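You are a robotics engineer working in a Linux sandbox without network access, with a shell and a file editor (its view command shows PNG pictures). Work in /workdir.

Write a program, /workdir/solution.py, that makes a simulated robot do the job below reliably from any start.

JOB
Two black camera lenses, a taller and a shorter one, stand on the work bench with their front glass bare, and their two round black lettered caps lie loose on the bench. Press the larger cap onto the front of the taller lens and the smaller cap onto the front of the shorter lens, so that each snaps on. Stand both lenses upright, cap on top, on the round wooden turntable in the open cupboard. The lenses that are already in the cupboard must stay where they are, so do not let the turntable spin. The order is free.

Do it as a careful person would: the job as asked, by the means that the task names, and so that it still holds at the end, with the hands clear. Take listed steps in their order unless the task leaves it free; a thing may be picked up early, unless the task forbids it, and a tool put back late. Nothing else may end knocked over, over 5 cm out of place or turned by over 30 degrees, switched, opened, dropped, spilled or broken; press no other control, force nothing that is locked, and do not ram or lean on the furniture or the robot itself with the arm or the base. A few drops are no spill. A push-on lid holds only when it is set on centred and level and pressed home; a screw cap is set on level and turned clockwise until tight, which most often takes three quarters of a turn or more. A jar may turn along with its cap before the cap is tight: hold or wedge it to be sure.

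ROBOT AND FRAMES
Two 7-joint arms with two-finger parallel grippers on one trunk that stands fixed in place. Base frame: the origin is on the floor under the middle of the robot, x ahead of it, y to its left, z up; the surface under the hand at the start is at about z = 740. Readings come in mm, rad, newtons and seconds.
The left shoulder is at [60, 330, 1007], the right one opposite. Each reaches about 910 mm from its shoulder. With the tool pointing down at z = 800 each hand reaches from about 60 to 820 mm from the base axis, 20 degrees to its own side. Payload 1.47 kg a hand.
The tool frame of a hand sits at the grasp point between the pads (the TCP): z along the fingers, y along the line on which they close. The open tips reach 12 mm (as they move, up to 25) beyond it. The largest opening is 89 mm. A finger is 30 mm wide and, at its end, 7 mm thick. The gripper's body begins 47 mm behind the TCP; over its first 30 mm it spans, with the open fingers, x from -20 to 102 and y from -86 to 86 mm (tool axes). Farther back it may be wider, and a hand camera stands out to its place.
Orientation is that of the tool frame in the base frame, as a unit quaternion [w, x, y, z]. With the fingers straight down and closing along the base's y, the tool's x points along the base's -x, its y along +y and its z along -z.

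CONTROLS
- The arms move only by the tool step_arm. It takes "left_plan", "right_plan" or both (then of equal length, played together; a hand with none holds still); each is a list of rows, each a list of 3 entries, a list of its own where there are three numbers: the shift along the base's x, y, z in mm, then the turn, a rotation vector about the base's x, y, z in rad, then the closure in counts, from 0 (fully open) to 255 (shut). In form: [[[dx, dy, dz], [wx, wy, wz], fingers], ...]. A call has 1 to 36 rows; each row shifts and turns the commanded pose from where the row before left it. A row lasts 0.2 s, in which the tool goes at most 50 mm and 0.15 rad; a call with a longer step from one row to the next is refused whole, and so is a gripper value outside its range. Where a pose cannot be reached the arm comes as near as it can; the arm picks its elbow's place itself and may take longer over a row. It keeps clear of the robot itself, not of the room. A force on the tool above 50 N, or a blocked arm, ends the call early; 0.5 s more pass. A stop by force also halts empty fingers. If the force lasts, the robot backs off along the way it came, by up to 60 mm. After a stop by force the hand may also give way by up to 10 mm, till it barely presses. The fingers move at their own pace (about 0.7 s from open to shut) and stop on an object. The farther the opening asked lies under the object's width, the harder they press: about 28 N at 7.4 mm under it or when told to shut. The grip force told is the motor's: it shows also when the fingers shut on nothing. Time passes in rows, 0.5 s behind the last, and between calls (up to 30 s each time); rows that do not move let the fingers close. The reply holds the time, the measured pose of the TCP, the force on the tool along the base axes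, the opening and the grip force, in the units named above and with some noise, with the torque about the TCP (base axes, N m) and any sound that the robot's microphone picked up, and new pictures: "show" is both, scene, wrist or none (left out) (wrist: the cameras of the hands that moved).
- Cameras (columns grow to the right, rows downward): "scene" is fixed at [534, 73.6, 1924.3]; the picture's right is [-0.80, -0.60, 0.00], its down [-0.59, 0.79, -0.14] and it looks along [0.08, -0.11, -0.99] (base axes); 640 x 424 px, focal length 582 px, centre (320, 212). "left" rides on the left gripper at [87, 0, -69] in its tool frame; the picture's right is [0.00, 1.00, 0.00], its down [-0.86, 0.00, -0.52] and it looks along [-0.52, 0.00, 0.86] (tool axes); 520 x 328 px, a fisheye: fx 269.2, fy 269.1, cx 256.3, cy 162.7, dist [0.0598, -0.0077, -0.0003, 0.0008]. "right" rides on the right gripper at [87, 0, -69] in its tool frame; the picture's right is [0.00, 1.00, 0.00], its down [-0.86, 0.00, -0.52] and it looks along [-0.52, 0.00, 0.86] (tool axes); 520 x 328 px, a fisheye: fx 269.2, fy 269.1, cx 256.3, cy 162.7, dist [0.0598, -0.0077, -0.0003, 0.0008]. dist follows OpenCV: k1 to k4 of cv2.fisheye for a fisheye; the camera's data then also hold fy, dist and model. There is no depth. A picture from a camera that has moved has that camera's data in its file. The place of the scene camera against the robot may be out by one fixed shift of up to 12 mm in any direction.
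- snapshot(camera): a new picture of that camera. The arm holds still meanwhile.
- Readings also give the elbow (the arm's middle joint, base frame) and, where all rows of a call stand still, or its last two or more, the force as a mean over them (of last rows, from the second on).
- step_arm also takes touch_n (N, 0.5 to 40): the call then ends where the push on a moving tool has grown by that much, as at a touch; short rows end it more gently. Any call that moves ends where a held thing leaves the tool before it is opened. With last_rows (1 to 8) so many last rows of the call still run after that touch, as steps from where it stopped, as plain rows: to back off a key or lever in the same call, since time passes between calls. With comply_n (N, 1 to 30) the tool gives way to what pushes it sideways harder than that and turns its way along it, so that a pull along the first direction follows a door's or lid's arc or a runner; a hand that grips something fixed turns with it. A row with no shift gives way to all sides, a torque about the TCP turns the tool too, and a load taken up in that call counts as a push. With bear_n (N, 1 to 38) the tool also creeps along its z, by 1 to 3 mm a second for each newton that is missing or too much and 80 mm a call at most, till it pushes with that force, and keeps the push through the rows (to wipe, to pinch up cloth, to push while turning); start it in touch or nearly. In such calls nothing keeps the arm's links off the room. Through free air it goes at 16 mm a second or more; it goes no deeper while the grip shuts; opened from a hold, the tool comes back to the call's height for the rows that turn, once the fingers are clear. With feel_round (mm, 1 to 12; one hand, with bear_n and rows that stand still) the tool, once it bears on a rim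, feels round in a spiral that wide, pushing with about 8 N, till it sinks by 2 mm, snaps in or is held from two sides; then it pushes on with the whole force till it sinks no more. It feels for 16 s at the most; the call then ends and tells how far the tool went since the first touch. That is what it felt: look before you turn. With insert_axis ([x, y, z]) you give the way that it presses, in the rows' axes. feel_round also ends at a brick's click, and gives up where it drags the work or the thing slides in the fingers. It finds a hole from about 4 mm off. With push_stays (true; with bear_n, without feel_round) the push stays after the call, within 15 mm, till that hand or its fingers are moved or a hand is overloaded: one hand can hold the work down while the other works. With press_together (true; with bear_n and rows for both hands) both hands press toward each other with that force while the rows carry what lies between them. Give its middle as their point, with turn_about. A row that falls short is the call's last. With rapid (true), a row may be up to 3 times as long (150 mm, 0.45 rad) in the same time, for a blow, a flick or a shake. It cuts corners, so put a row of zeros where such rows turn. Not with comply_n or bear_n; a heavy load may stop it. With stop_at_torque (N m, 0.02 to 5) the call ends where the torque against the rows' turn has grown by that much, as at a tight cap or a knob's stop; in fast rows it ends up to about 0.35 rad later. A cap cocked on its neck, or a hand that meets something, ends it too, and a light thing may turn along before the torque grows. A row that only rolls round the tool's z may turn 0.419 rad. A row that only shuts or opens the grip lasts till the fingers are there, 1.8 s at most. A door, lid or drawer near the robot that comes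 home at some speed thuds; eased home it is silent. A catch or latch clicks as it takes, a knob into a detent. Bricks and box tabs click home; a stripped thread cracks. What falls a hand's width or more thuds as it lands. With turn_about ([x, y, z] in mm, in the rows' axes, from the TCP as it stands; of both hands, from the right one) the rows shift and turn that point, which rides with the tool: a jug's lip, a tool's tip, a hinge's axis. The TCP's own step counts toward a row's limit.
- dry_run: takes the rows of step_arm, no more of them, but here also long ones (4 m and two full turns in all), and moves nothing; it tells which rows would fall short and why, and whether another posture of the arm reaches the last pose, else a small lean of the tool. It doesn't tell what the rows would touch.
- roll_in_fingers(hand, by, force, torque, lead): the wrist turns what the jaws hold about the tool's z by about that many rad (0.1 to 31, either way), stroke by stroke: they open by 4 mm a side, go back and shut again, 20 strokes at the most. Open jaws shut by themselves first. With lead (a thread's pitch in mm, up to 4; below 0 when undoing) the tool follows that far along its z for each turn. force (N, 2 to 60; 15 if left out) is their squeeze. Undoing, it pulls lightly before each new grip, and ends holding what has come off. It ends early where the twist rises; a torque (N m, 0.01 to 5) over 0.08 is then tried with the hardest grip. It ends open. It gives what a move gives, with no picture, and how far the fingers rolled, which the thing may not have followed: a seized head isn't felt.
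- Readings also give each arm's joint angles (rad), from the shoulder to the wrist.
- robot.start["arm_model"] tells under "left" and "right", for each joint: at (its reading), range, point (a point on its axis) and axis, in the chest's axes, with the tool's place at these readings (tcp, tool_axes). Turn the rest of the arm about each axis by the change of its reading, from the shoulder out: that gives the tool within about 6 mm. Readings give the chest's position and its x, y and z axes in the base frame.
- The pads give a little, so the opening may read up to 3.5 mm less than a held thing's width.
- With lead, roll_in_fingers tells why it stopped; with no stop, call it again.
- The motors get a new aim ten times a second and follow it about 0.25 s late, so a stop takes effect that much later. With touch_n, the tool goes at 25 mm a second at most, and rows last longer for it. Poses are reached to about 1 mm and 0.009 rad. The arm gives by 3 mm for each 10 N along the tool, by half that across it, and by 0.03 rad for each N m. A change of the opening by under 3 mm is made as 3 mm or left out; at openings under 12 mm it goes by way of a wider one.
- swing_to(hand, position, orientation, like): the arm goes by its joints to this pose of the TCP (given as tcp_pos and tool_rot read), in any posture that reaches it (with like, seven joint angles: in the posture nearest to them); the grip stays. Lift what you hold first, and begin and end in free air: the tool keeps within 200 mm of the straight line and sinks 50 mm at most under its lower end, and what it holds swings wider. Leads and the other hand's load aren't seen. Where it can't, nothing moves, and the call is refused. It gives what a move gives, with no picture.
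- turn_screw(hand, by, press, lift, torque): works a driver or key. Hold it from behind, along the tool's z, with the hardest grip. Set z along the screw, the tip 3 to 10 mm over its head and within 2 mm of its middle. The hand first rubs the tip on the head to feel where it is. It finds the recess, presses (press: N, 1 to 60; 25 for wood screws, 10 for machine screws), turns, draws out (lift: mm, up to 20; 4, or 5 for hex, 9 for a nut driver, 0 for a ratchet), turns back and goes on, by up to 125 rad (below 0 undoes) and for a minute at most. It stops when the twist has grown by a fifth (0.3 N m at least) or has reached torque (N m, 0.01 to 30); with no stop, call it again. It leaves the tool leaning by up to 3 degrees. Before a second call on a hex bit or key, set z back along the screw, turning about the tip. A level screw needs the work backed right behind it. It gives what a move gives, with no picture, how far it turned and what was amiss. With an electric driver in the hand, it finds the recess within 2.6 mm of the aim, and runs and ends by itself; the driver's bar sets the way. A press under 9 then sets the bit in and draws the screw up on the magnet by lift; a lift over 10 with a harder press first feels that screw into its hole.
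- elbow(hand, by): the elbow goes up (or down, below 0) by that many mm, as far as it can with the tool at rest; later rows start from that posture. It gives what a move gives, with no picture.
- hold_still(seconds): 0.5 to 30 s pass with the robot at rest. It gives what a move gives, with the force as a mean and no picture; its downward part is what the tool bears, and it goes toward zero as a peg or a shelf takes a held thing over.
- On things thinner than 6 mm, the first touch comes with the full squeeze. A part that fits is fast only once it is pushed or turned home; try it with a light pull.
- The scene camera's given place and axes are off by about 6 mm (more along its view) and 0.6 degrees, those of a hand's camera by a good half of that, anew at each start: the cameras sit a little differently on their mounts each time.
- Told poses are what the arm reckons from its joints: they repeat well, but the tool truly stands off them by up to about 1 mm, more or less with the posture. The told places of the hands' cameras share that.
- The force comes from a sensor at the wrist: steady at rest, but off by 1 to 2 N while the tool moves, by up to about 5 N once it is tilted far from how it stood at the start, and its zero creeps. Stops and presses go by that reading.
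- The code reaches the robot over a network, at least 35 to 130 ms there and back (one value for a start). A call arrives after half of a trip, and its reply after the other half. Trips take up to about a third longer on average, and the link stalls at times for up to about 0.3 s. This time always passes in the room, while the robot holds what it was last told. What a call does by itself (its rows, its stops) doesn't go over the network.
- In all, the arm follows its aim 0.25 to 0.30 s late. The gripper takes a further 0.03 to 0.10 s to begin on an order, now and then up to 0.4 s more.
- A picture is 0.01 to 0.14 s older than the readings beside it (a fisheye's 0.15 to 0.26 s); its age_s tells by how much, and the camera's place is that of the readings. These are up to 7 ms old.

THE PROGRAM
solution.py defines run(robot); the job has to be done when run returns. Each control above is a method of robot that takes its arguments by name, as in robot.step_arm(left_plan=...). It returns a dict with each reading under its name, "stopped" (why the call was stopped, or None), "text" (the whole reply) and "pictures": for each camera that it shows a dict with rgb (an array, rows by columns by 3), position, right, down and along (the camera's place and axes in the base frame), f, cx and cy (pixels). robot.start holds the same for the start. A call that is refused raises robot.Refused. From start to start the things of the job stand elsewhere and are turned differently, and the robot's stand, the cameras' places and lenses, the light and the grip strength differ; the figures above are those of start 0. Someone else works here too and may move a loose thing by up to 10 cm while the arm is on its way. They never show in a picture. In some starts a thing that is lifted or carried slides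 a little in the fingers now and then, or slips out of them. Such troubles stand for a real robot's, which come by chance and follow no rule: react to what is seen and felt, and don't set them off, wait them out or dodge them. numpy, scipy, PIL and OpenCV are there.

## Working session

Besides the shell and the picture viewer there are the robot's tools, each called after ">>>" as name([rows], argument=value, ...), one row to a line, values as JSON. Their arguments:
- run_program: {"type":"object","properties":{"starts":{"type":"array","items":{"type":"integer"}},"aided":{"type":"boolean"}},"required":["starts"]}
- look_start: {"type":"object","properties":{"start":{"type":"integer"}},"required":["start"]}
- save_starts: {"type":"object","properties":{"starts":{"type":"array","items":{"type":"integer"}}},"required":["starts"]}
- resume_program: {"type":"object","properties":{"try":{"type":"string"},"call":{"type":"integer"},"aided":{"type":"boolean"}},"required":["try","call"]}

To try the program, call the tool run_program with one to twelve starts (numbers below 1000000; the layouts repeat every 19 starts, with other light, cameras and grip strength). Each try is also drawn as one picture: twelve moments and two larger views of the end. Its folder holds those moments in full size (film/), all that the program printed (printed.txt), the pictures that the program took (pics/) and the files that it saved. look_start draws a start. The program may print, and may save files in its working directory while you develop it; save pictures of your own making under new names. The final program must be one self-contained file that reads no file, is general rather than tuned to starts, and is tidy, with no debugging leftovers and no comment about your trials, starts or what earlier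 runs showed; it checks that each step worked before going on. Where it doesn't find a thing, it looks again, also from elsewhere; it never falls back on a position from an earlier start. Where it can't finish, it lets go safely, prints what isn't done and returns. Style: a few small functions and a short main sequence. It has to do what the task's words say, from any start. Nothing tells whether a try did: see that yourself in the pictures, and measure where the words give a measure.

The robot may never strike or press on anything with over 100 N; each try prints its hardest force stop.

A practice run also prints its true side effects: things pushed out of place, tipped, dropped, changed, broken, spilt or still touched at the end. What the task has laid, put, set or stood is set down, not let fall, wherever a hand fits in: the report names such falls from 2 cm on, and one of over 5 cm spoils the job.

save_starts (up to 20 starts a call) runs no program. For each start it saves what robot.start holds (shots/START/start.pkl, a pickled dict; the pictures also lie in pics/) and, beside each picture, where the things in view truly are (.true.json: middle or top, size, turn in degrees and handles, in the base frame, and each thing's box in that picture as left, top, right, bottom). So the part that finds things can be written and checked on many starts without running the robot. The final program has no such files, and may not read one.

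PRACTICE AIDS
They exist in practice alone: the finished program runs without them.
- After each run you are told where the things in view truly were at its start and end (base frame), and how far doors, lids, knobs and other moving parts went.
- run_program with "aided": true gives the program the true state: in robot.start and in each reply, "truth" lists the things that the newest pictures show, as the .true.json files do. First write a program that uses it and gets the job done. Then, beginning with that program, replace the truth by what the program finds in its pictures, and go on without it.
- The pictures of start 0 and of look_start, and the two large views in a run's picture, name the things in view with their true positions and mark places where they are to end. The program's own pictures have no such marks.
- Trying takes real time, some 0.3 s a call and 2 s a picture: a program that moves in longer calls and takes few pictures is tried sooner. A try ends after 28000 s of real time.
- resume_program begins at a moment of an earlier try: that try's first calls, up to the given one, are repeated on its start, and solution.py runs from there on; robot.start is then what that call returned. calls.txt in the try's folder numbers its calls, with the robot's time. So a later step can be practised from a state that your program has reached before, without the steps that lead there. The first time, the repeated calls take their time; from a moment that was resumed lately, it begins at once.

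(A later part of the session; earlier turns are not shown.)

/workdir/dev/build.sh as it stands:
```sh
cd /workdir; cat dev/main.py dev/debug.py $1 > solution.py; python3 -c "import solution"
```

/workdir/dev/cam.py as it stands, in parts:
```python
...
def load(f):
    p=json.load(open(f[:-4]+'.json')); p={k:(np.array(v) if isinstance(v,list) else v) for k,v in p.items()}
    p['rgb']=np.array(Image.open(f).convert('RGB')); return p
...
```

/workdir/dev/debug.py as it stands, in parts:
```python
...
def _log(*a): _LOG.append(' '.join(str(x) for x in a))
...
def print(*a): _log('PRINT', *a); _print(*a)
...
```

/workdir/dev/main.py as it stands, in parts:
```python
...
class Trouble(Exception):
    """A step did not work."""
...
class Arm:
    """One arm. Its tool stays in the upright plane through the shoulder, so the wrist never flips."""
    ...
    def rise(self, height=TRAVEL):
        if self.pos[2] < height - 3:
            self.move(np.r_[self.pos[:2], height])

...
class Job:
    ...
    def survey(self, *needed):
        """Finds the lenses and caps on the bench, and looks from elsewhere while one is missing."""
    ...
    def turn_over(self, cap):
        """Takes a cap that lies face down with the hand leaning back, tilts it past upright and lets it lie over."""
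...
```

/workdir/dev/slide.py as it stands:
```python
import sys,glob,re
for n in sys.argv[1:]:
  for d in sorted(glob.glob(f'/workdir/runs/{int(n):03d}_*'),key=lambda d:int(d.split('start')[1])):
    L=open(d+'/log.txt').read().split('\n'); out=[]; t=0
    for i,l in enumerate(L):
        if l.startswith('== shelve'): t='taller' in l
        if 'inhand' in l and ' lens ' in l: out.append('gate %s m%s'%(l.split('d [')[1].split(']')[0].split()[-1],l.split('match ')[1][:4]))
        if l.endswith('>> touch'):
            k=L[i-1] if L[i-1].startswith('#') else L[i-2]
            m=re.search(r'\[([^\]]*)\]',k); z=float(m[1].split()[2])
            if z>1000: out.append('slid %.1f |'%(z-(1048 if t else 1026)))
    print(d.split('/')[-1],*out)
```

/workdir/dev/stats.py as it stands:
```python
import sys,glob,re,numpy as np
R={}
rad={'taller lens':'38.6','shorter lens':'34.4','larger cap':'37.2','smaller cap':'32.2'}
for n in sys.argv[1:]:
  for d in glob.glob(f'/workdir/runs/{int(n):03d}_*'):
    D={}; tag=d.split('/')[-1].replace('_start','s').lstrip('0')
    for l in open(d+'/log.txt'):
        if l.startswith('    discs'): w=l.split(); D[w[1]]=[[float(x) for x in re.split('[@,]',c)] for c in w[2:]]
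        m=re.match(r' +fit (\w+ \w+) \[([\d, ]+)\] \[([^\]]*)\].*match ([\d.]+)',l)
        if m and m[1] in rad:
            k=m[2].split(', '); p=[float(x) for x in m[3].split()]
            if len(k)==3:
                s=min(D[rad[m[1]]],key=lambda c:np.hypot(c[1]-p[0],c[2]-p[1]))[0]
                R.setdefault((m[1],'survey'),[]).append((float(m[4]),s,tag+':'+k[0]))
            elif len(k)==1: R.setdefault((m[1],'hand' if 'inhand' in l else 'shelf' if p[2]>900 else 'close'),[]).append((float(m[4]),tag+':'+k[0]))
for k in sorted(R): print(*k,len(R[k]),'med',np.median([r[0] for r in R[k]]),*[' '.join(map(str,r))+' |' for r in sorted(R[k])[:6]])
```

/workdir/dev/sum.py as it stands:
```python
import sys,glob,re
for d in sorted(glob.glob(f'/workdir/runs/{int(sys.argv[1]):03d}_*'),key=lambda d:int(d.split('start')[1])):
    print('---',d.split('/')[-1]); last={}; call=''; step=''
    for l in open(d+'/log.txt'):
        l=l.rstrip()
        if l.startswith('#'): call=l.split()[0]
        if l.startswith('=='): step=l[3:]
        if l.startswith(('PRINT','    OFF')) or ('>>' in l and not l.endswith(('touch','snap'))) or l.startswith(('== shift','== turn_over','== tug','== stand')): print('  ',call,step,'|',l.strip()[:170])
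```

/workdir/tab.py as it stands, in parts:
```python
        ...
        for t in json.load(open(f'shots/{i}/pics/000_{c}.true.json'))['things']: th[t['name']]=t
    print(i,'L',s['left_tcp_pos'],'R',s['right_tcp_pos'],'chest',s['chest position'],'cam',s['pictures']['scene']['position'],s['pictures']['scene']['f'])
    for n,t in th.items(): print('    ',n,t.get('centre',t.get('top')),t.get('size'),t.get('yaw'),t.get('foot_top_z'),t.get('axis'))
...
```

>>> run_program(starts=[27,28,29,30,31,32,33,34,35,36,37])

```text
start 27: the program ran to its end; ended at 259 s after 151 calls; force stops 0; side effects: none; picture: runs/017_start27/film.png
truly, at the start (base frame, mm): ultra-wide lens middle [530.0, 30.0, 771.0], turned -90.0 degrees; wide-angle lens middle [583.0, 151.0, 792.0], turned 2.0 degrees; turntable platter top [991.0, 51.0, 983.0], turned -90.0 degrees; cupboard wing latch middle [540.0, -295.0, 1172.0], turned to 90.0 degrees (shut 0.0, open 90.0); right cupboard door middle [646.0, -205.0, 990.0], turned to 128.0 degrees (shut 0.0, open 128.0)
truly, at the end (base frame, mm): ultra-wide lens middle [875.0, 40.0, 1014.0], turned -76.0 degrees; wide-angle lens middle [912.0, 135.0, 1035.0], turned 8.0 degrees; cupboard wing latch middle [540.0, -295.0, 1172.0], turned to 90.0 degrees (shut 0.0, open 90.0); right cupboard door middle [646.0, -205.0, 990.0], turned to 128.0 degrees (shut 0.0, open 128.0); left cupboard door middle [773.0, 439.0, 990.0], turned to 0.0 degrees (shut 0.0, open 125.0)
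truly, parts that move: cupboard wing latch turns from 0 (shut) to 90 (open) degrees: 90 at the start, 90 to 90 on the way, 90 at the end; right cupboard door turns from 0 (shut) to 128 (open) degrees: 128 at the start, 128 to 128 on the way, 128 at the end; wide-angle lens focus ring turns from 0 (shut) to 120 (open) degrees: 0 at the start, 0 to 0 on the way, 0 at the end; ultra-wide lens focus ring turns from 0 (shut) to 120 (open) degrees: 0 at the start, 0 to 0 on the way, 0 at the end; left cupboard door turns from 0 (shut) to 125 (open) degrees: 0 at the start, 0 to 0 on the way, 0 at the end; wooden turntable turns from 0 (shut) to 360 (open) degrees: -0 at the start, -0 to 0.1 on the way, 0.1 at the end; reportage lens focus switch slides from 0 (shut) to 5 (open) mm: 0 at the start, 0 to 0 on the way, 0 at the end; reportage lens focus ring turns from 0 (shut) to 120 (open) degrees: 0 at the start, 0 to 0 on the way, 0 at the end

start 28: the program ran to its end; ended at 252 s after 149 calls; force stops 0; side effects: none; picture: runs/017_start28/film.png
truly, at the start (base frame, mm): ultra-wide lens middle [530.0, -20.0, 771.0], turned -90.0 degrees; wide-angle lens middle [530.0, 120.0, 792.0], turned -90.0 degrees; turntable platter top [991.0, 1.0, 983.0], turned -90.0 degrees; cupboard wing latch middle [540.0, -345.0, 1172.0], turned to 90.0 degrees (shut 0.0, open 90.0); right cupboard door middle [646.0, -255.0, 990.0], turned to 128.0 degrees (shut 0.0, open 128.0); wide-angle lens focus ring middle [530.0, 120.0, 804.0], turned to 0.0 degrees (shut 0.0, open 120.0)
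truly, at the end (base frame, mm): ultra-wide lens middle [869.0, -9.0, 1014.0], turned -76.0 degrees; wide-angle lens middle [903.0, 87.0, 1035.0], turned -79.0 degrees; cupboard wing latch middle [540.0, -345.0, 1172.0], turned to 90.0 degrees (shut 0.0, open 90.0); left cupboard door middle [773.0, 389.0, 990.0], turned to 0.0 degrees (shut 0.0, open 125.0); right cupboard door middle [646.0, -255.0, 990.0], turned to 128.0 degrees (shut 0.0, open 128.0); clear uv filter middle [545.0, 445.0, 743.0], turned -80.0 degrees
truly, parts that move: cupboard wing latch turns from 0 (shut) to 90 (open) degrees: 90 at the start, 90 to 90 on the way, 90 at the end; right cupboard door turns from 0 (shut) to 128 (open) degrees: 128 at the start, 128 to 128 on the way, 128 at the end; wide-angle lens focus ring turns from 0 (shut) to 120 (open) degrees: 0 at the start, 0 to 0 on the way, 0 at the end; ultra-wide lens focus ring turns from 0 (shut) to 120 (open) degrees: 0 at the start, 0 to 0 on the way, 0 at the end; ultra-wide lens aperture ring turns from 0 (shut) to 51 (open) degrees: 0 at the start, 0 to 0 on the way, 0 at the end; left cupboard door turns from 0 (shut) to 125 (open) degrees: 0 at the start, 0 to 0 on the way, 0 at the end; reportage lens focus ring turns from 0 (shut) to 120 (open) degrees: 0 at the start, 0 to 0 on the way, 0 at the end; reportage lens focus switch slides from 0 (shut) to 5 (open) mm: 0 at the start, 0 to 0 on the way, 0 at the end

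start 29: the program ran to its end; ended at 249 s after 150 calls; force stops 0; side effects: none; picture: runs/017_start29/film.png
truly, at the start (base frame, mm): ultra-wide lens middle [530.0, -20.0, 771.0], turned -90.0 degrees; wide-angle lens middle [530.0, 120.0, 792.0], turned -90.0 degrees; turntable platter top [991.0, 1.0, 983.0], turned -90.0 degrees; cupboard wing latch middle [540.0, -345.0, 1172.0], turned to 90.0 degrees (shut 0.0, open 90.0); right cupboard door middle [646.0, -255.0, 990.0], turned to 128.0 degrees (shut 0.0, open 128.0)
truly, at the end (base frame, mm): ultra-wide lens middle [875.0, -12.0, 1014.0], turned -76.0 degrees; wide-angle lens middle [910.0, 83.0, 1035.0], turned -82.0 degrees; cupboard wing latch middle [540.0, -345.0, 1172.0], turned to 90.0 degrees (shut 0.0, open 90.0); left cupboard door middle [773.0, 389.0, 990.0], turned to 0.0 degrees (shut 0.0, open 125.0); right cupboard door middle [646.0, -255.0, 990.0], turned to 128.0 degrees (shut 0.0, open 128.0); clear uv filter middle [545.0, 445.0, 743.0], turned -80.0 degrees
truly, parts that move: cupboard wing latch turns from 0 (shut) to 90 (open) degrees: 90 at the start, 90 to 90 on the way, 90 at the end; right cupboard door turns from 0 (shut) to 128 (open) degrees: 128 at the start, 128 to 128 on the way, 128 at the end; wide-angle lens focus ring turns from 0 (shut) to 120 (open) degrees: 0 at the start, 0 to 0 on the way, 0 at the end; ultra-wide lens focus ring turns from 0 (shut) to 120 (open) degrees: 0 at the start, 0 to 0 on the way, 0 at the end; left cupboard door turns from 0 (shut) to 125 (open) degrees: 0 at the start, 0 to 0 on the way, 0 at the end; reportage lens focus ring turns from 0 (shut) to 120 (open) degrees: 0 at the start, 0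 to 0 on the way, 0 at the end; portrait lens focus ring turns from 0 (shut) to 120 (open) degrees: 0 at the start, 0 to 0 on the way, 0 at the end; reportage lens focus switch slides from 0 (shut) to 5 (open) mm: 0 at the start, 0 to 0 on the way, 0 at the end

start 30: the program ran to its end; ended at 314 s after 183 calls; force stops 0; side effects: none; picture: runs/017_start30/film.png
truly, at the start (base frame, mm): ultra-wide lens middle [530.0, -20.0, 771.0], turned -90.0 degrees; wide-angle lens middle [530.0, 120.0, 792.0], turned -90.0 degrees; turntable platter top [991.0, 1.0, 983.0], turned -90.0 degrees; cupboard wing latch middle [540.0, -345.0, 1172.0], turned to 90.0 degrees (shut 0.0, open 90.0); right cupboard door middle [646.0, -255.0, 990.0], turned to 128.0 degrees (shut 0.0, open 128.0)
truly, at the end (base frame, mm): ultra-wide lens middle [872.0, -11.0, 1014.0], turned -80.0 degrees; wide-angle lens middle [910.0, 84.0, 1035.0], turned -82.0 degrees; cupboard wing latch middle [540.0, -345.0, 1172.0], turned to 90.0 degrees (shut 0.0, open 90.0); left cupboard door middle [773.0, 389.0, 990.0], turned to 0.0 degrees (shut 0.0, open 125.0); right cupboard door middle [646.0, -255.0, 990.0], turned to 128.0 degrees (shut 0.0, open 128.0); clear uv filter middle [545.0, 445.0, 743.0], turned -80.0 degrees
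truly, parts that move: cupboard wing latch turns from 0 (shut) to 90 (open) degrees: 90 at the start, 90 to 90 on the way, 90 at the end; right cupboard door turns from 0 (shut) to 128 (open) degrees: 128 at the start, 128 to 128 on the way, 128 at the end; wide-angle lens focus ring turns from 0 (shut) to 120 (open) degrees: 0 at the start, 0 to 0 on the way, 0 at the end; ultra-wide lens focus ring turns from 0 (shut) to 120 (open) degrees: 0 at the start, 0 to 0 on the way, 0 at the end; ultra-wide lens aperture ring turns from 0 (shut) to 51 (open) degrees: 0 at the start, 0 to 0 on the way, 0 at the end; left cupboard door turns from 0 (shut) to 125 (open) degrees: 0 at the start, 0 to 0 on the way, 0 at the end; portrait lens focus ring turns from 0 (shut) to 120 (open) degrees: 0 at the start, 0 to 0 on the way, 0 at the end; reportage lens focus switch slides from 0 (shut) to 5 (open) mm: 0 at the start, 0 to 0 on the way, 0 at the end

start 31: the program ran to its end; ended at 251 s after 147 calls; force stops 0; side effects: none; picture: runs/017_start31/film.png
truly, at the start (base frame, mm): ultra-wide lens middle [530.0, -70.0, 771.0], turned -90.0 degrees; wide-angle lens middle [530.0, 70.0, 792.0], turned -90.0 degrees; turntable platter top [991.0, -49.0, 983.0], turned -90.0 degrees; cupboard wing latch middle [540.0, -395.0, 1172.0], turned to 90.0 degrees (shut 0.0, open 90.0); right cupboard door middle [646.0, -305.0, 990.0], turned to 128.0 degrees (shut 0.0, open 128.0); wide-angle lens focus ring middle [530.0, 70.0, 804.0], turned to 0.0 degrees (shut 0.0, open 120.0)
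truly, at the end (base frame, mm): ultra-wide lens middle [874.0, -62.0, 1014.0], turned -75.0 degrees; wide-angle lens middle [909.0, 34.0, 1035.0], turned -81.0 degrees; cupboard wing latch middle [540.0, -395.0, 1172.0], turned to 90.0 degrees (shut 0.0, open 90.0); left cupboard door middle [773.0, 339.0, 990.0], turned to 0.0 degrees (shut 0.0, open 125.0); clear uv filter middle [545.0, 395.0, 743.0], turned -80.0 degrees; right cupboard door middle [646.0, -305.0, 990.0], turned to 128.0 degrees (shut 0.0, open 128.0)
truly, parts that move: cupboard wing latch turns from 0 (shut) to 90 (open) degrees: 90 at the start, 90 to 90 on the way, 90 at the end; right cupboard door turns from 0 (shut) to 128 (open) degrees: 128 at the start, 128 to 128 on the way, 128 at the end; wide-angle lens focus ring turns from 0 (shut) to 120 (open) degrees: 0 at the start, 0 to 0 on the way, 0 at the end; ultra-wide lens focus ring turns from 0 (shut) to 120 (open) degrees: 0 at the start, 0 to 0 on the way, 0 at the end; left cupboard door turns from 0 (shut) to 125 (open) degrees: 0 at the start, 0 to 0 on the way, 0 at the end; ultra-wide lens aperture ring turns from 0 (shut) to 51 (open) degrees: 0 at the start, 0 to 0 on the way, 0 at the end; reportage lens focus ring turns from 0 (shut) to 120 (open) degrees: 0 at the start, 0 to 0 on the way, 0 at the end; reportage lens focus switch slides from 0 (shut) to 5 (open) mm: 0 at the start, 0 to 0 on the way, 0 at the end

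start 32: the program ran to its end; ended at 282 s after 162 calls; force stops 0; side effects: none; picture: runs/017_start32/film.png
truly, at the start (base frame, mm): ultra-wide lens middle [530.0, -20.0, 771.0], turned -90.0 degrees; wide-angle lens middle [530.0, 120.0, 792.0], turned -90.0 degrees; turntable platter top [991.0, 1.0, 983.0], turned -90.0 degrees; cupboard wing latch middle [540.0, -345.0, 1172.0], turned to 90.0 degrees (shut 0.0, open 90.0); right cupboard door middle [646.0, -255.0, 990.0], turned to 128.0 degrees (shut 0.0, open 128.0)
truly, at the end (base frame, mm): ultra-wide lens middle [875.0, -12.0, 1014.0], turned -77.0 degrees; wide-angle lens middle [908.0, 84.0, 1035.0], turned -80.0 degrees; cupboard wing latch middle [540.0, -345.0, 1172.0], turned to 90.0 degrees (shut 0.0, open 90.0); left cupboard door middle [773.0, 389.0, 990.0], turned to 0.0 degrees (shut 0.0, open 125.0); right cupboard door middle [646.0, -255.0, 990.0], turned to 128.0 degrees (shut 0.0, open 128.0); clear uv filter middle [545.0, 445.0, 743.0], turned -80.0 degrees
truly, parts that move: cupboard wing latch turns from 0 (shut) to 90 (open) degrees: 90 at the start, 90 to 90 on the way, 90 at the end; right cupboard door turns from 0 (shut) to 128 (open) degrees: 128 at the start, 128 to 128 on the way, 128 at the end; wide-angle lens focus ring turns from 0 (shut) to 120 (open) degrees: 0 at the start, 0 to 0.1 on the way, 0.1 at the end; ultra-wide lens focus ring turns from 0 (shut) to 120 (open) degrees: 0 at the start, 0 to 0 on the way, 0 at the end; ultra-wide lens aperture ring turns from 0 (shut) to 51 (open) degrees: 0 at the start, 0 to 0 on the way, 0 at the end; left cupboard door turns from 0 (shut) to 125 (open) degrees: 0 at the start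, 0 to 0 on the way, 0 at the end; reportage lens focus ring turns from 0 (shut) to 120 (open) degrees: 0 at the start, 0 to 0 on the way, 0 at the end; reportage lens focus switch slides from 0 (shut) to 5 (open) mm: 0 at the start, 0 to 0 on the way, 0 at the end

start 33: the program ran to its end; ended at 320 s after 183 calls; force stops 0; side effects: none; picture: runs/017_start33/film.png
truly, at the start (base frame, mm): ultra-wide lens middle [530.0, -70.0, 771.0], turned -90.0 degrees; wide-angle lens middle [530.0, 70.0, 792.0], turned -90.0 degrees; turntable platter top [991.0, -49.0, 983.0], turned -90.0 degrees; cupboard wing latch middle [540.0, -395.0, 1172.0], turned to 90.0 degrees (shut 0.0, open 90.0)
truly, at the end (base frame, mm): ultra-wide lens middle [873.0, -64.0, 1014.0], turned -76.0 degrees; wide-angle lens middle [907.0, 33.0, 1035.0], turned -81.0 degrees; cupboard wing latch middle [540.0, -395.0, 1172.0], turned to 90.0 degrees (shut 0.0, open 90.0); left cupboard door middle [773.0, 339.0, 990.0], turned to 0.0 degrees (shut 0.0, open 125.0); clear uv filter middle [545.0, 395.0, 743.0], turned -80.0 degrees; right cupboard door middle [646.0, -305.0, 990.0], turned to 128.0 degrees (shut 0.0, open 128.0)
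truly, parts that move: cupboard wing latch turns from 0 (shut) to 90 (open) degrees: 90 at the start, 90 to 90 on the way, 90 at the end; right cupboard door turns from 0 (shut) to 128 (open) degrees: 128 at the start, 128 to 128 on the way, 128 at the end; wide-angle lens focus ring turns from 0 (shut) to 120 (open) degrees: 0 at the start, 0 to 0 on the way, 0 at the end; ultra-wide lens focus ring turns from 0 (shut) to 120 (open) degrees: 0 at the start, 0 to 0 on the way, 0 at the end; left cupboard door turns from 0 (shut) to 125 (open) degrees: 0 at the start, 0 to 0 on the way, 0 at the end; ultra-wide lens aperture ring turns from 0 (shut) to 51 (open) degrees: 0 at the start, 0 to 0 on the way, 0 at the end; reportage lens focus ring turns from 0 (shut) to 120 (open) degrees: 0 at the start, 0 to 0 on the way, 0 at the end; reportage lens focus switch slides from 0 (shut) to 5 (open) mm: 0 at the start, 0 to 0 on the way, 0 at the end

start 34: the program ran to its end; ended at 256 s after 149 calls; force stops 0; side effects: none; picture: runs/017_start34/film.png
truly, at the start (base frame, mm): ultra-wide lens middle [530.0, -20.0, 771.0], turned -90.0 degrees; wide-angle lens middle [496.0, 123.0, 792.0], turned -82.0 degrees; turntable platter top [991.0, 1.0, 983.0], turned -90.0 degrees; cupboard wing latch middle [540.0, -345.0, 1172.0], turned to 90.0 degrees (shut 0.0, open 90.0); wide-angle lens focus ring middle [496.0, 123.0, 804.0], turned to 0.0 degrees (shut 0.0, open 120.0)
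truly, at the end (base frame, mm): ultra-wide lens middle [877.0, -11.0, 1014.0], turned -76.0 degrees; wide-angle lens middle [912.0, 84.0, 1035.0], turned -73.0 degrees; cupboard wing latch middle [540.0, -345.0, 1172.0], turned to 90.0 degrees (shut 0.0, open 90.0); left cupboard door middle [773.0, 389.0, 990.0], turned to 0.0 degrees (shut 0.0, open 125.0); right cupboard door middle [646.0, -255.0, 990.0], turned to 128.0 degrees (shut 0.0, open 128.0); clear uv filter middle [545.0, 445.0, 743.0], turned -80.0 degrees
truly, parts that move: cupboard wing latch turns from 0 (shut) to 90 (open) degrees: 90 at the start, 90 to 90 on the way, 90 at the end; wide-angle lens focus ring turns from 0 (shut) to 120 (open) degrees: 0 at the start, 0 to 0 on the way, 0 at the end; right cupboard door turns from 0 (shut) to 128 (open) degrees: 128 at the start, 128 to 128 on the way, 128 at the end; ultra-wide lens focus ring turns from 0 (shut) to 120 (open) degrees: 0 at the start, 0 to 0 on the way, 0 at the end; ultra-wide lens aperture ring turns from 0 (shut) to 51 (open) degrees: 0 at the start, 0 to 0 on the way, 0 at the end; left cupboard door turns from 0 (shut) to 125 (open) degrees: 0 at the start, 0 to 0 on the way, 0 at the end; reportage lens focus ring turns from 0 (shut) to 120 (open) degrees: 0 at the start, 0 to 0 on the way, 0 at the end; reportage lens focus switch slides from 0 (shut) to 5 (open) mm: 0 at the start, 0 to 0 on the way, 0 at the end

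start 35: the program ran to its end; ended at 272 s after 157 calls; force stops 0; side effects: none; picture: runs/017_start35/film.png
truly, at the start (base frame, mm): ultra-wide lens middle [530.0, 30.0, 771.0], turned -90.0 degrees; wide-angle lens middle [530.0, 170.0, 792.0], turned -90.0 degrees; turntable platter top [991.0, 51.0, 983.0], turned -90.0 degrees; cupboard wing latch middle [540.0, -295.0, 1172.0], turned to 90.0 degrees (shut 0.0, open 90.0); right cupboard door middle [646.0, -205.0, 990.0], turned to 128.0 degrees (shut 0.0, open 128.0)
truly, at the end (base frame, mm): ultra-wide lens middle [874.0, 39.0, 1014.0], turned -79.0 degrees; wide-angle lens middle [908.0, 135.0, 1035.0], turned -89.0 degrees; cupboard wing latch middle [540.0, -295.0, 1172.0], turned to 90.0 degrees (shut 0.0, open 90.0); right cupboard door middle [646.0, -205.0, 990.0], turned to 128.0 degrees (shut 0.0, open 128.0); left cupboard door middle [773.0, 439.0, 990.0], turned to 0.0 degrees (shut 0.0, open 125.0)
truly, parts that move: cupboard wing latch turns from 0 (shut) to 90 (open) degrees: 90 at the start, 90 to 90 on the way, 90 at the end; right cupboard door turns from 0 (shut) to 128 (open) degrees: 128 at the start, 128 to 128 on the way, 128 at the end; wide-angle lens focus ring turns from 0 (shut) to 120 (open) degrees: 0 at the start, 0 to 1.5 on the way, 1.5 at the end; ultra-wide lens focus ring turns from 0 (shut) to 120 (open) degrees: 0 at the start, 0 to 0 on the way, 0 at the end; ultra-wide lens aperture ring turns from 0 (shut) to 51 (open) degrees: 0 at the start, 0 to 0 on the way, 0 at the end; left cupboard door turns from 0 (shut) to 125 (open) degrees: 0 at the start, 0 to 0 on the way, 0 at the end; reportage lens focus ring turns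 from 0 (shut) to 120 (open) degrees: 0 at the start, 0 to 0 on the way, 0 at the end; portrait lens focus ring turns from 0 (shut) to 120 (open) degrees: 0 at the start, 0 to 0 on the way, 0 at the end

start 36: the program ran to its end; ended at 251 s after 152 calls; force stops 0; side effects: none; picture: runs/017_start36/film.png
truly, at the start (base frame, mm): ultra-wide lens middle [530.0, -70.0, 771.0], turned -90.0 degrees; wide-angle lens middle [530.0, 70.0, 792.0], turned -90.0 degrees; turntable platter top [991.0, -49.0, 983.0], turned -90.0 degrees; cupboard wing latch middle [540.0, -395.0, 1172.0], turned to 90.0 degrees (shut 0.0, open 90.0); right cupboard door middle [646.0, -305.0, 990.0], turned to 128.0 degrees (shut 0.0, open 128.0); wide-angle lens focus ring middle [530.0, 70.0, 804.0], turned to 0.0 degrees (shut 0.0, open 120.0)
truly, at the end (base frame, mm): ultra-wide lens middle [874.0, -65.0, 1014.0], turned -76.0 degrees; wide-angle lens middle [911.0, 31.0, 1035.0], turned -80.0 degrees; cupboard wing latch middle [540.0, -395.0, 1172.0], turned to 90.0 degrees (shut 0.0, open 90.0); left cupboard door middle [773.0, 339.0, 990.0], turned to 0.0 degrees (shut 0.0, open 125.0); clear uv filter middle [545.0, 395.0, 743.0], turned -80.0 degrees; right cupboard door middle [646.0, -305.0, 990.0], turned to 128.0 degrees (shut 0.0, open 128.0)
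truly, parts that move: cupboard wing latch turns from 0 (shut) to 90 (open) degrees: 90 at the start, 90 to 90 on the way, 90 at the end; right cupboard door turns from 0 (shut) to 128 (open) degrees: 128 at the start, 128 to 128 on the way, 128 at the end; wide-angle lens focus ring turns from 0 (shut) to 120 (open) degrees: 0 at the start, 0 to 0.1 on the way, 0.1 at the end; ultra-wide lens focus ring turns from 0 (shut) to 120 (open) degrees: 0 at the start, 0 to 0 on the way, 0 at the end; left cupboard door turns from 0 (shut) to 125 (open) degrees: 0 at the start, 0 to 0 on the way, 0 at the end; ultra-wide lens aperture ring turns from 0 (shut) to 51 (open) degrees: 0 at the start, 0 to 0 on the way, 0 at the end; reportage lens focus ring turns from 0 (shut) to 120 (open) degrees: 0 at the start, 0 to 0 on the way, 0 at the end; reportage lens focus switch slides from 0 (shut) to 5 (open) mm: 0 at the start, 0 to 0 on the way, 0 at the end

start 37: the program ran to its end; ended at 279 s after 157 calls; force stops 0; side effects: none; picture: runs/017_start37/film.png
truly, at the start (base frame, mm): ultra-wide lens middle [530.0, 30.0, 771.0], turned -90.0 degrees; wide-angle lens middle [461.0, 177.0, 792.0], turned -134.0 degrees; turntable platter top [991.0, 51.0, 983.0], turned -90.0 degrees; cupboard wing latch middle [540.0, -295.0, 1172.0], turned to 90.0 degrees (shut 0.0, open 90.0); wide-angle lens focus ring middle [461.0, 177.0, 804.0], turned to 0.0 degrees (shut 0.0, open 120.0)
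truly, at the end (base frame, mm): ultra-wide lens middle [872.0, 39.0, 1014.0], turned -77.0 degrees; wide-angle lens middle [907.0, 135.0, 1035.0], turned -129.0 degrees; cupboard wing latch middle [540.0, -295.0, 1172.0], turned to 90.0 degrees (shut 0.0, open 90.0); right cupboard door middle [646.0, -205.0, 990.0], turned to 128.0 degrees (shut 0.0, open 128.0); left cupboard door middle [773.0, 439.0, 990.0], turned to 0.0 degrees (shut 0.0, open 125.0)
truly, parts that move: cupboard wing latch turns from 0 (shut) to 90 (open) degrees: 90 at the start, 90 to 90 on the way, 90 at the end; wide-angle lens focus ring turns from 0 (shut) to 120 (open) degrees: 0 at the start, 0 to 0.1 on the way, 0 at the end; right cupboard door turns from 0 (shut) to 128 (open) degrees: 128 at the start, 128 to 128 on the way, 128 at the end; ultra-wide lens focus ring turns from 0 (shut) to 120 (open) degrees: 0 at the start, 0 to 0 on the way, 0 at the end; ultra-wide lens aperture ring turns from 0 (shut) to 51 (open) degrees: 0 at the start, 0 to 0 on the way, 0 at the end; left cupboard door turns from 0 (shut) to 125 (open) degrees: 0 at the start, 0 to 0 on the way, 0 at the end; reportage lens focus ring turns from 0 (shut) to 120 (open) degrees: 0 at the start, 0 to 0 on the way, 0 at the end; portrait lens focus ring turns from 0 (shut) to 120 (open) degrees: 0 at the start, 0 to 0 on the way, 0 at the end
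```

```bash
cd /workdir; python3 dev/sum.py 17 | paste -s | sed 's/---/\n/g'; python3 dev/stats.py 17 | cut -c1-110; python3 dev/slide.py 17; grep -c "snap" runs/017*/log.txt | paste -s; cat runs/017*/printed.txt | sort | uniq -c; python3 - <<'EOF'
import glob,re,numpy as np
# how far did the things move between successive fits on the bench?
for d in sorted(glob.glob('/workdir/runs/01[67]_*')):
    last={}
    for l in open(d+'/log.txt'):
        m=re.match(r' +fit (\w+ \w+) \[([\d, ]+)\] \[([^\]]*)\].*match ([\d.]+)',l)
        if m and 'inhand' not in l and float(m[4])>.5:
            p=np.array([float(x) for x in m[3].split()])
            if p[2]<745 and p[1]<380:
                if m[1] in last and np.linalg.norm(p-last[m[1]])>9: print(d[-12:],m[1],m[2],last[m[1]],p)
                last[m[1]]=p
EOF
```

```text
 017_start27	
 017_start28	
 017_start29	
 017_start30	   #29 shift  taller lens | == shift  taller lens	
 017_start31	
 017_start32	   #29 shift  taller lens | == shift  taller lens	
 017_start33	   #29 shift  taller lens | == shift  taller lens	
 017_start34	
 017_start35	   #29 shift  taller lens | == shift  taller lens	
 017_start36	
 017_start37	   #104 shift  taller lens | == shift  taller lens
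larger cap close 11 med 0.93 0.72 17s37:11 | 0.88 17s35:12 | 0.9 17s32:12 | 0.91 17s27:11 | 0.93 17s28:11 | 0.
larger cap hand 11 med 0.79 0.63 17s35:13 | 0.64 17s32:13 | 0.67 17s37:12 | 0.73 17s30:13 | 0.73 17s33:13 | 0.
larger cap survey 42 med 1.0 0.75 0.55 17s32:2 | 0.76 0.62 17s32:8 | 0.76 0.66 17s33:8 | 0.81 0.65 17s35:8 | 0
shorter lens close 22 med 0.96 0.88 17s32:30 | 0.91 17s35:30 | 0.92 17s31:17 | 0.92 17s33:27 | 0.93 17s27:29 |
shorter lens hand 11 med 0.62 0.45 17s30:40 | 0.51 17s29:30 | 0.55 17s31:30 | 0.57 17s37:31 | 0.61 17s34:30 | 
shorter lens shelf 11 med 0.54 0.42 17s28:31 | 0.45 17s32:32 | 0.47 17s27:31 | 0.52 17s34:31 | 0.53 17s31:31 |
shorter lens survey 59 med 0.91 0.79 0.67 17s32:8 | 0.81 0.65 17s36:2 | 0.81 0.73 17s37:13 | 0.83 0.71 17s27:1
smaller cap close 11 med 0.91 0.86 17s33:26 | 0.87 17s30:26 | 0.87 17s35:17 | 0.89 17s27:16 | 0.89 17s36:16 | 
smaller cap hand 11 med 0.73 0.68 17s32:18 | 0.68 17s37:17 | 0.69 17s27:17 | 0.7 17s33:27 | 0.71 17s35:18 | 0.
smaller cap survey 37 med 0.98 0.71 0.8 17s37:2 | 0.83 0.78 17s34:2 | 0.89 0.76 17s32:2 | 0.92 0.82 17s33:14 |
taller lens close 27 med 0.86 0.64 17s37:23 | 0.7 17s30:33 | 0.7 17s35:11 | 0.71 17s33:33 | 0.71 17s35:24 | 0.
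taller lens hand 11 med 0.55 0.4 17s32:25 | 0.44 17s37:25 | 0.48 17s30:34 | 0.52 17s27:24 | 0.55 17s28:24 | 0.
taller lens shelf 11 med 0.71 0.51 17s28:25 | 0.52 17s36:25 | 0.55 17s33:35 | 0.58 17s31:25 | 0.62 17s34:25 | 
taller lens survey 48 med 0.91 0.68 0.73 17s32:2 | 0.69 0.7 17s36:2 | 0.77 0.66 17s35:8 | 0.81 0.79 17s33:14 |
017_start27 gate -0.7 m0.52 slid 1.1 | gate -1. m0.80 slid 1.0 |
017_start28 gate -4.3 m0.55 slid 7.4 | gate 2.4 m0.63 slid 1.6 |
017_start29 gate -1.5 m0.55 slid 1.3 | gate 0.9 m0.51 slid 0.5 |
017_start30 gate -2.8 m0.48 slid -0.1 | gate -6.2 m0.45 slid 8.1 |
017_start31 gate -0.6 m0.62 slid 0.8 | gate 1.1 m0.55 slid 0.8 |
017_start32 gate -3.8 m0.40 slid 4.8 | gate 0. m0.66 slid 0.7 |
017_start33 gate -4.6 m0.65 slid 5.1 | gate -0.2 m0.64 slid 0.6 |
017_start34 gate -1.3 m0.63 slid 0.1 | gate -1.7 m0.61 slid 0.5 |
017_start35 gate -5.7 m0.64 slid 5.2 | gate -2.4 m0.66 slid 2.1 |
017_start36 gate -0.6 m0.58 slid -0.1 | gate 1. m0.62 slid 0.0 |
017_start37 gate -3.9 m0.44 slid 5.1 | gate -1.8 m0.57 slid 1.1 |
runs/017_start27/log.txt:2	runs/017_start28/log.txt:2	runs/017_start29/log.txt:2	runs/017_start30/log.txt:2	runs/017_start31/log.txt:2	runs/017_start32/log.txt:2	runs/017_start33/log.txt:2	runs/017_start34/log.txt:2	runs/017_start35/log.txt:2	runs/017_start36/log.txt:2	runs/017_start37/log.txt:2
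/016_start22 taller lens 13 [531. 120. 740.] [516.8 150.4 740. ]
/016_start25 taller lens 24 [467.2 125.7 740. ] [496.1  95.9 740. ]
/016_start26 taller lens 13 [530.1 170.2 740. ] [546.7 229.9 740. ]
/017_start30 taller lens 13 [529.7 118.5 740. ] [529.2 163.6 740. ]
/017_start32 taller lens 13 [530.1 118.7 740. ] [529.5 178.5 740. ]
/017_start33 taller lens 13 [529.7  69.2 740. ] [499.7  99.4 740. ]
/017_start35 taller lens 13 [529.8 169.8 740. ] [544.  229.8 740. ]
/017_start37 taller lens 24 [459.  175.8 740. ] [516.2 146.5 740. ]
```

```bash
cd /workdir && python3 - <<'EOF'
import pickle
K={round(pickle.load(open(f'/workdir/shots/{s}/start.pkl','rb'))['left_tcp_pos'][0]+pickle.load(open(f'/workdir/shots/{s}/start.pkl','rb'))['left_tcp_pos'][1]*3):s for s in range(19)}
P={s:list(pickle.load(open(f'/workdir/shots/{s}/start.pkl','rb'))['left_tcp_pos']) for s in range(19)}
open('/workdir/dev/faults_head.py','w').write('''

# ======== injected faults (development only) ========
_P = %r
def _once(name, before=None, after=None, key=lambda *a: a[0].name, owner=Job):
    f = getattr(owner, name); done = set()
    def g(s, *a, **k):
        kk = key(*a); first = kk not in done; done.add(kk)
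        if first and before: _log('PRINT inject before', name); before(s, *a)
        r = f(s, *a, **k)
        if first and after: _log('PRINT inject after', name); r = after(s, r, *a)
        return r
    g.__name__ = name; setattr(owner, name, g)
def _flip():
    def b(j, lens): j.survey(lens.cap); j.turn_over(lens.cap)
    _once('cap_lens', b)
def _offcentre(d):
    def t():
        def a(j, r, thing, v):
            if j.arm.load: thing.at = thing.at + [d[0], d[1], 0]
            return r
        _once('locate', after=a)
    return t
def _deaf():
    _once('press_cap', after=lambda j, r, lens: False)
def _fail(*a): raise Trouble('injected')
def _abort():
    _once('lay_cap', lambda j, l: (j.arm.rise(), _fail()))
    f = Arm.touch_down; done = set()
    def g(s, *a):
        if s.pos[2] > 1000 and s.load.name not in done: done.add(s.load.name); _fail()
        return f(s, *a)
    Arm.touch_down = g
def _moved(d, late=False):
    def t():
        def b(j, thing, ap): thing.at = thing.at + [d[0], d[1], 0]
        key = lambda thing, ap: (thing.name, getattr(thing, 'capped', 0))
        if late: _once('close_in', after=lambda j, r, *a: (b(j, *a), r)[1], key=key)
        else: _once('close_in', b, key=key)
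    return t
_run2 = run
def run(robot):
    s = min(_P, key=lambda s: np.linalg.norm(np.subtract(_P[s], robot.start['left_tcp_pos'])))
    if s in _TESTS: _TESTS[s]()
    _run2(robot)
''' % P)
EOF
cat dev/faults_head.py > dev/extra.py; cat >> dev/extra.py <<'EOF'
_TESTS = {1: _flip, 9: _offcentre((3, 3)), 12: _deaf, 15: _abort, 17: _moved((-40, 30)), 8: _moved((10, -12)), 10: _moved((0, 22), True)}
EOF
sh dev/build.sh dev/extra.py
```

```text
(no output)
```

>>> run_program(starts=[1,9,12,15,17,8,10], aided=true)

```text
start 1: the program ran to its end; ended at 311 s after 184 calls; force stops 0; side effects: lens/cap tipped; picture: runs/018_start1/film.png
truly, at the start (base frame, mm): ultra-wide lens middle [530.0, -20.0, 771.0], turned -90.0 degrees; wide-angle lens middle [530.0, 120.0, 792.0], turned -90.0 degrees; turntable platter top [991.0, 1.0, 983.0], turned -90.0 degrees; cupboard wing latch middle [540.0, -345.0, 1172.0], turned to 90.0 degrees (shut 0.0, open 90.0)
truly, at the end (base frame, mm): ultra-wide lens middle [872.0, -12.0, 1014.0], turned -77.0 degrees; wide-angle lens middle [530.0, 120.0, 792.0], turned -90.0 degrees; cupboard wing latch middle [540.0, -345.0, 1172.0], turned to 90.0 degrees (shut 0.0, open 90.0); wide-angle lens focus ring middle [530.0, 120.0, 804.0], turned to 0.0 degrees (shut 0.0, open 120.0); rear lens cap middle [530.0, 120.0, 747.0], turned -90.0 degrees; wide-angle lens front cap middle [397.0, -7.0, 744.0], turned 121.0 degrees; left cupboard door middle [773.0, 389.0, 990.0], turned to 0.0 degrees (shut 0.0, open 125.0); right cupboard door middle [646.0, -255.0, 990.0], turned to 128.0 degrees (shut 0.0, open 128.0); clear uv filter middle [545.0, 445.0, 743.0], turned -80.0 degrees
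truly, parts that move: cupboard wing latch turns from 0 (shut) to 90 (open) degrees: 90 at the start, 90 to 90 on the way, 90 at the end; right cupboard door turns from 0 (shut) to 128 (open) degrees: 128 at the start, 128 to 128 on the way, 128 at the end; wide-angle lens focus ring turns from 0 (shut) to 120 (open) degrees: 0 at the start, 0 to 0 on the way, 0 at the end; ultra-wide lens focus ring turns from 0 (shut) to 120 (open) degrees: 0 at the start, 0 to 0 on the way, 0 at the end; left cupboard door turns from 0 (shut) to 125 (open) degrees: 0 at the start, 0 to 0 on the way, 0 at the end; reportage lens focus ring turns from 0 (shut) to 120 (open) degrees: 0 at the start, 0 to 0 on the way, 0 at the end; portrait lens focus ring turns from 0 (shut) to 120 (open) degrees: 0 at the start, 0 to 0 on the way, 0 at the end; reportage lens focus switch slides from 0 (shut) to 5 (open) mm: 0 at the start, 0 to 0 on the way, 0 at the end
cap_lens: there is no free place for the larger cap
cap_lens: there is no free place for the larger cap
cap_lens: there is no free place for the larger cap
cap_lens: there is no free place for the larger cap
cap_lens: there is no free place for the larger cap
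cap_lens: there is no free place for the smaller cap
Not done: the larger cap is not on the taller lens.
Not done: the taller lens is not on the turntable.

start 9: the program ran to its end; ended at 353 s after 222 calls; force stops 0; side effects: none; picture: runs/018_start9/film.png
truly, at the start (base frame, mm): ultra-wide lens middle [530.0, -20.0, 771.0], turned -90.0 degrees; wide-angle lens middle [530.0, 120.0, 792.0], turned -90.0 degrees; turntable platter top [991.0, 1.0, 983.0], turned -90.0 degrees; cupboard wing latch middle [540.0, -345.0, 1172.0], turned to 90.0 degrees (shut 0.0, open 90.0); right cupboard door middle [646.0, -255.0, 990.0], turned to 128.0 degrees (shut 0.0, open 128.0); wide-angle lens focus ring middle [530.0, 120.0, 804.0], turned to 0.0 degrees (shut 0.0, open 120.0)
truly, at the end (base frame, mm): ultra-wide lens middle [875.0, -11.0, 1014.0], turned -76.0 degrees; wide-angle lens middle [910.0, 85.0, 1035.0], turned -82.0 degrees; cupboard wing latch middle [540.0, -345.0, 1172.0], turned to 90.0 degrees (shut 0.0, open 90.0); left cupboard door middle [773.0, 389.0, 990.0], turned to 0.0 degrees (shut 0.0, open 125.0); right cupboard door middle [646.0, -255.0, 990.0], turned to 128.0 degrees (shut 0.0, open 128.0); clear uv filter middle [545.0, 445.0, 743.0], turned -80.0 degrees
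truly, parts that move: cupboard wing latch turns from 0 (shut) to 90 (open) degrees: 90 at the start, 90 to 90 on the way, 90 at the end; right cupboard door turns from 0 (shut) to 128 (open) degrees: 128 at the start, 128 to 128 on the way, 128 at the end; wide-angle lens focus ring turns from 0 (shut) to 120 (open) degrees: 0 at the start, 0 to 0 on the way, 0 at the end; ultra-wide lens focus ring turns from 0 (shut) to 120 (open) degrees: 0 at the start, 0 to 0 on the way, 0 at the end; ultra-wide lens aperture ring turns from 0 (shut) to 51 (open) degrees: 0 at the start, 0 to 0 on the way, 0 at the end; left cupboard door turns from 0 (shut) to 125 (open) degrees: 0 at the start, 0 to 0 on the way, 0 at the end; reportage lens focus ring turns from 0 (shut) to 120 (open) degrees: 0 at the start, 0 to 0 on the way, 0 at the end; portrait lens focus ring turns from 0 (shut) to 120 (open) degrees: 0 at the start, 0 to 0 on the way, 0 at the end

start 12: the program ran to its end; ended at 276 s after 165 calls; force stops 0; side effects: none; picture: runs/018_start12/film.png
truly, at the start (base frame, mm): ultra-wide lens middle [530.0, -70.0, 771.0], turned -90.0 degrees; wide-angle lens middle [530.0, 70.0, 792.0], turned -90.0 degrees; turntable platter top [991.0, -49.0, 983.0], turned -90.0 degrees; cupboard wing latch middle [540.0, -395.0, 1172.0], turned to 90.0 degrees (shut 0.0, open 90.0)
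truly, at the end (base frame, mm): ultra-wide lens middle [874.0, -61.0, 1014.0], turned -76.0 degrees; wide-angle lens middle [910.0, 35.0, 1035.0], turned -81.0 degrees; cupboard wing latch middle [540.0, -395.0, 1172.0], turned to 90.0 degrees (shut 0.0, open 90.0); left cupboard door middle [773.0, 339.0, 990.0], turned to 0.0 degrees (shut 0.0, open 125.0); clear uv filter middle [545.0, 395.0, 743.0], turned -80.0 degrees; right cupboard door middle [646.0, -305.0, 990.0], turned to 128.0 degrees (shut 0.0, open 128.0)
truly, parts that move: cupboard wing latch turns from 0 (shut) to 90 (open) degrees: 90 at the start, 90 to 90 on the way, 90 at the end; right cupboard door turns from 0 (shut) to 128 (open) degrees: 128 at the start, 128 to 128 on the way, 128 at the end; wide-angle lens focus ring turns from 0 (shut) to 120 (open) degrees: 0 at the start, 0 to 0 on the way, 0 at the end; ultra-wide lens focus ring turns from 0 (shut) to 120 (open) degrees: 0 at the start, 0 to 0 on the way, 0 at the end; left cupboard door turns from 0 (shut) to 125 (open) degrees: 0 at the start, 0 to 0 on the way, 0 at the end; ultra-wide lens aperture ring turns from 0 (shut) to 51 (open) degrees: 0 at the start, 0 to 0 on the way, 0 at the end; reportage lens focus switch slides from 0 (shut) to 5 (open) mm: 0 at the start, 0 to 0 on the way, 0 at the end; reportage lens focus ring turns from 0 (shut) to 120 (open) degrees: 0 at the start, 0 to 0 on the way, 0 at the end

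start 15: the program ran to its end; ended at 442 s after 245 calls; force stops 0; side effects: none; picture: runs/018_start15/film.png
truly, at the start (base frame, mm): ultra-wide lens middle [530.0, -20.0, 771.0], turned -90.0 degrees; wide-angle lens middle [496.0, 123.0, 792.0], turned -82.0 degrees; turntable platter top [991.0, 1.0, 983.0], turned -90.0 degrees; cupboard wing latch middle [540.0, -345.0, 1172.0], turned to 90.0 degrees (shut 0.0, open 90.0); wide-angle lens focus ring middle [496.0, 123.0, 804.0], turned to 0.0 degrees (shut 0.0, open 120.0); wide-angle lens front cap middle [368.0, 80.0, 744.0], turned -90.0 degrees
truly, at the end (base frame, mm): ultra-wide lens middle [875.0, -10.0, 1014.0], turned -75.0 degrees; wide-angle lens middle [911.0, 84.0, 1035.0], turned -71.0 degrees; cupboard wing latch middle [540.0, -345.0, 1172.0], turned to 90.0 degrees (shut 0.0, open 90.0); left cupboard door middle [773.0, 389.0, 990.0], turned to 0.0 degrees (shut 0.0, open 125.0); right cupboard door middle [646.0, -255.0, 990.0], turned to 128.0 degrees (shut 0.0, open 128.0); clear uv filter middle [545.0, 445.0, 743.0], turned -80.0 degrees
truly, parts that move: cupboard wing latch turns from 0 (shut) to 90 (open) degrees: 90 at the start, 90 to 90 on the way, 90 at the end; wide-angle lens focus ring turns from 0 (shut) to 120 (open) degrees: 0 at the start, 0 to 0 on the way, 0 at the end; right cupboard door turns from 0 (shut) to 128 (open) degrees: 128 at the start, 128 to 128 on the way, 128 at the end; ultra-wide lens focus ring turns from 0 (shut) to 120 (open) degrees: 0 at the start, 0 to 0 on the way, 0 at the end; ultra-wide lens aperture ring turns from 0 (shut) to 51 (open) degrees: 0 at the start, 0 to 0 on the way, 0 at the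 end; left cupboard door turns from 0 (shut) to 125 (open) degrees: 0 at the start, 0 to 0 on the way, 0 at the end; reportage lens focus ring turns from 0 (shut) to 120 (open) degrees: 0 at the start, 0 to 0 on the way, 0 at the end; reportage lens focus switch slides from 0 (shut) to 5 (open) mm: 0 at the start, 0 to 0 on the way, 0 at the end
cap_lens: injected
cap_lens: injected
shelve: injected
shelve: injected

start 17: the program ran to its end; ended at 328 s after 212 calls; force stops 0; side effects: none; picture: runs/018_start17/film.png
truly, at the start (base frame, mm): ultra-wide lens middle [530.0, -70.0, 771.0], turned -90.0 degrees; wide-angle lens middle [530.0, 70.0, 792.0], turned -90.0 degrees; turntable platter top [991.0, -49.0, 983.0], turned -90.0 degrees; cupboard wing latch middle [540.0, -395.0, 1172.0], turned to 90.0 degrees (shut 0.0, open 90.0); right cupboard door middle [646.0, -305.0, 990.0], turned to 128.0 degrees (shut 0.0, open 128.0); wide-angle lens focus ring middle [530.0, 70.0, 804.0], turned to 0.0 degrees (shut 0.0, open 120.0)
truly, at the end (base frame, mm): ultra-wide lens middle [873.0, -62.0, 1014.0], turned -74.0 degrees; wide-angle lens middle [908.0, 33.0, 1035.0], turned -80.0 degrees; cupboard wing latch middle [540.0, -395.0, 1172.0], turned to 90.0 degrees (shut 0.0, open 90.0); left cupboard door middle [773.0, 339.0, 990.0], turned to 0.0 degrees (shut 0.0, open 125.0); clear uv filter middle [545.0, 395.0, 743.0], turned -80.0 degrees; right cupboard door middle [646.0, -305.0, 990.0], turned to 128.0 degrees (shut 0.0, open 128.0)
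truly, parts that move: cupboard wing latch turns from 0 (shut) to 90 (open) degrees: 90 at the start, 90 to 90 on the way, 90 at the end; right cupboard door turns from 0 (shut) to 128 (open) degrees: 128 at the start, 128 to 128 on the way, 128 at the end; wide-angle lens focus ring turns from 0 (shut) to 120 (open) degrees: 0 at the start, 0 to 0 on the way, 0 at the end; ultra-wide lens focus ring turns from 0 (shut) to 120 (open) degrees: 0 at the start, 0 to 0 on the way, 0 at the end; left cupboard door turns from 0 (shut) to 125 (open) degrees: 0 at the start, 0 to 0 on the way, 0 at the end; ultra-wide lens aperture ring turns from 0 (shut) to 51 (open) degrees: 0 at the start, 0 to 0 on the way, 0 at the end; reportage lens focus ring turns from 0 (shut) to 120 (open) degrees: 0 at the start, 0 to 0 on the way, 0 at the end; reportage lens focus switch slides from 0 (shut) to 5 (open) mm: 0 at the start, 0 to 0 on the way, 0 at the end

start 8: the program ran to its end; ended at 278 s after 163 calls; force stops 0; side effects: none; picture: runs/018_start8/film.png
truly, at the start (base frame, mm): ultra-wide lens middle [530.0, 30.0, 771.0], turned -90.0 degrees; wide-angle lens middle [583.0, 151.0, 792.0], turned 2.0 degrees; turntable platter top [991.0, 51.0, 983.0], turned -90.0 degrees; cupboard wing latch middle [540.0, -295.0, 1172.0], turned to 90.0 degrees (shut 0.0, open 90.0); right cupboard door middle [646.0, -205.0, 990.0], turned to 128.0 degrees (shut 0.0, open 128.0); ultra-wide lens focus ring middle [530.0, 30.0, 787.0], turned to 0.0 degrees (shut 0.0, open 120.0)
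truly, at the end (base frame, mm): ultra-wide lens middle [876.0, 41.0, 1014.0], turned -77.0 degrees; wide-angle lens middle [913.0, 136.0, 1035.0], turned 8.0 degrees; cupboard wing latch middle [540.0, -295.0, 1172.0], turned to 90.0 degrees (shut 0.0, open 90.0); right cupboard door middle [646.0, -205.0, 990.0], turned to 128.0 degrees (shut 0.0, open 128.0); left cupboard door middle [773.0, 439.0, 990.0], turned to 0.0 degrees (shut 0.0, open 125.0)
truly, parts that move: cupboard wing latch turns from 0 (shut) to 90 (open) degrees: 90 at the start, 90 to 90 on the way, 90 at the end; right cupboard door turns from 0 (shut) to 128 (open) degrees: 128 at the start, 128 to 128 on the way, 128 at the end; ultra-wide lens focus ring turns from 0 (shut) to 120 (open) degrees: 0 at the start, 0 to 0 on the way, 0 at the end; wide-angle lens focus ring turns from 0 (shut) to 120 (open) degrees: 0 at the start, 0 to 0 on the way, 0 at the end; ultra-wide lens aperture ring turns from 0 (shut) to 51 (open) degrees: 0 at the start, 0 to 0 on the way, 0 at the end; left cupboard door turns from 0 (shut) to 125 (open) degrees: 0 at the start, 0 to 0 on the way, 0 at the end; reportage lens focus ring turns from 0 (shut) to 120 (open) degrees: 0 at the start, 0 to 0 on the way, 0 at the end; reportage lens focus switch slides from 0 (shut) to 5 (open) mm: 0 at the start, 0 to 0 on the way, 0 at the end

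start 10: the program ran to its end; ended at 210 s after 134 calls; force stops 0; side effects: none; picture: runs/018_start10/film.png
truly, at the start (base frame, mm): ultra-wide lens middle [530.0, -20.0, 771.0], turned -90.0 degrees; wide-angle lens middle [530.0, 120.0, 792.0], turned -90.0 degrees; turntable platter top [991.0, 1.0, 983.0], turned -90.0 degrees; cupboard wing latch middle [540.0, -345.0, 1172.0], turned to 90.0 degrees (shut 0.0, open 90.0); right cupboard door middle [646.0, -255.0, 990.0], turned to 128.0 degrees (shut 0.0, open 128.0); wide-angle lens focus ring middle [530.0, 120.0, 804.0], turned to 0.0 degrees (shut 0.0, open 120.0)
truly, at the end (base frame, mm): 
truly, parts that move: cupboard wing latch turns from 0 (shut) to 90 (open) degrees: 90 at the start, 90 to 90 on the way, 90 at the end; right cupboard door turns from 0 (shut) to 128 (open) degrees: 128 at the start, 128 to 128 on the way, 128 at the end; wide-angle lens focus ring turns from 0 (shut) to 120 (open) degrees: 0 at the start, 0 to 0 on the way, 0 at the end; ultra-wide lens focus ring turns from 0 (shut) to 120 (open) degrees: 0 at the start, 0 to 0 on the way, 0 at the end; ultra-wide lens aperture ring turns from 0 (shut) to 51 (open) degrees: 0 at the start, 0 to 0 on the way, 0 at the end; left cupboard door turns from 0 (shut) to 125 (open) degrees: 0 at the start, 0 to 0 on the way, 0 at the end; reportage lens focus ring turns from 0 (shut) to 120 (open) degrees: 0 at the start, 0 to 0 on the way, 0 at the end; reportage lens focus switch slides from 0 (shut) to 5 (open) mm: 0 at the start, 0 to 0 on the way, 0 at the end
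cap_lens: the left hand did not get to [388. 102. 756.]: stopped in row 6 (left hand): the force on the tool changed by as much as was asked; the commanded pose now lies on the row's line, as far along as the tool got
cap_lens: the smaller cap is not in the fingers
Stopped: the left hand did not get to [408. -81. 905.]: out of reach
Not done: the taller lens is not on the turntable.
Not done: the smaller cap is not on the shorter lens.
Not done: the shorter lens is not on the turntable.
```

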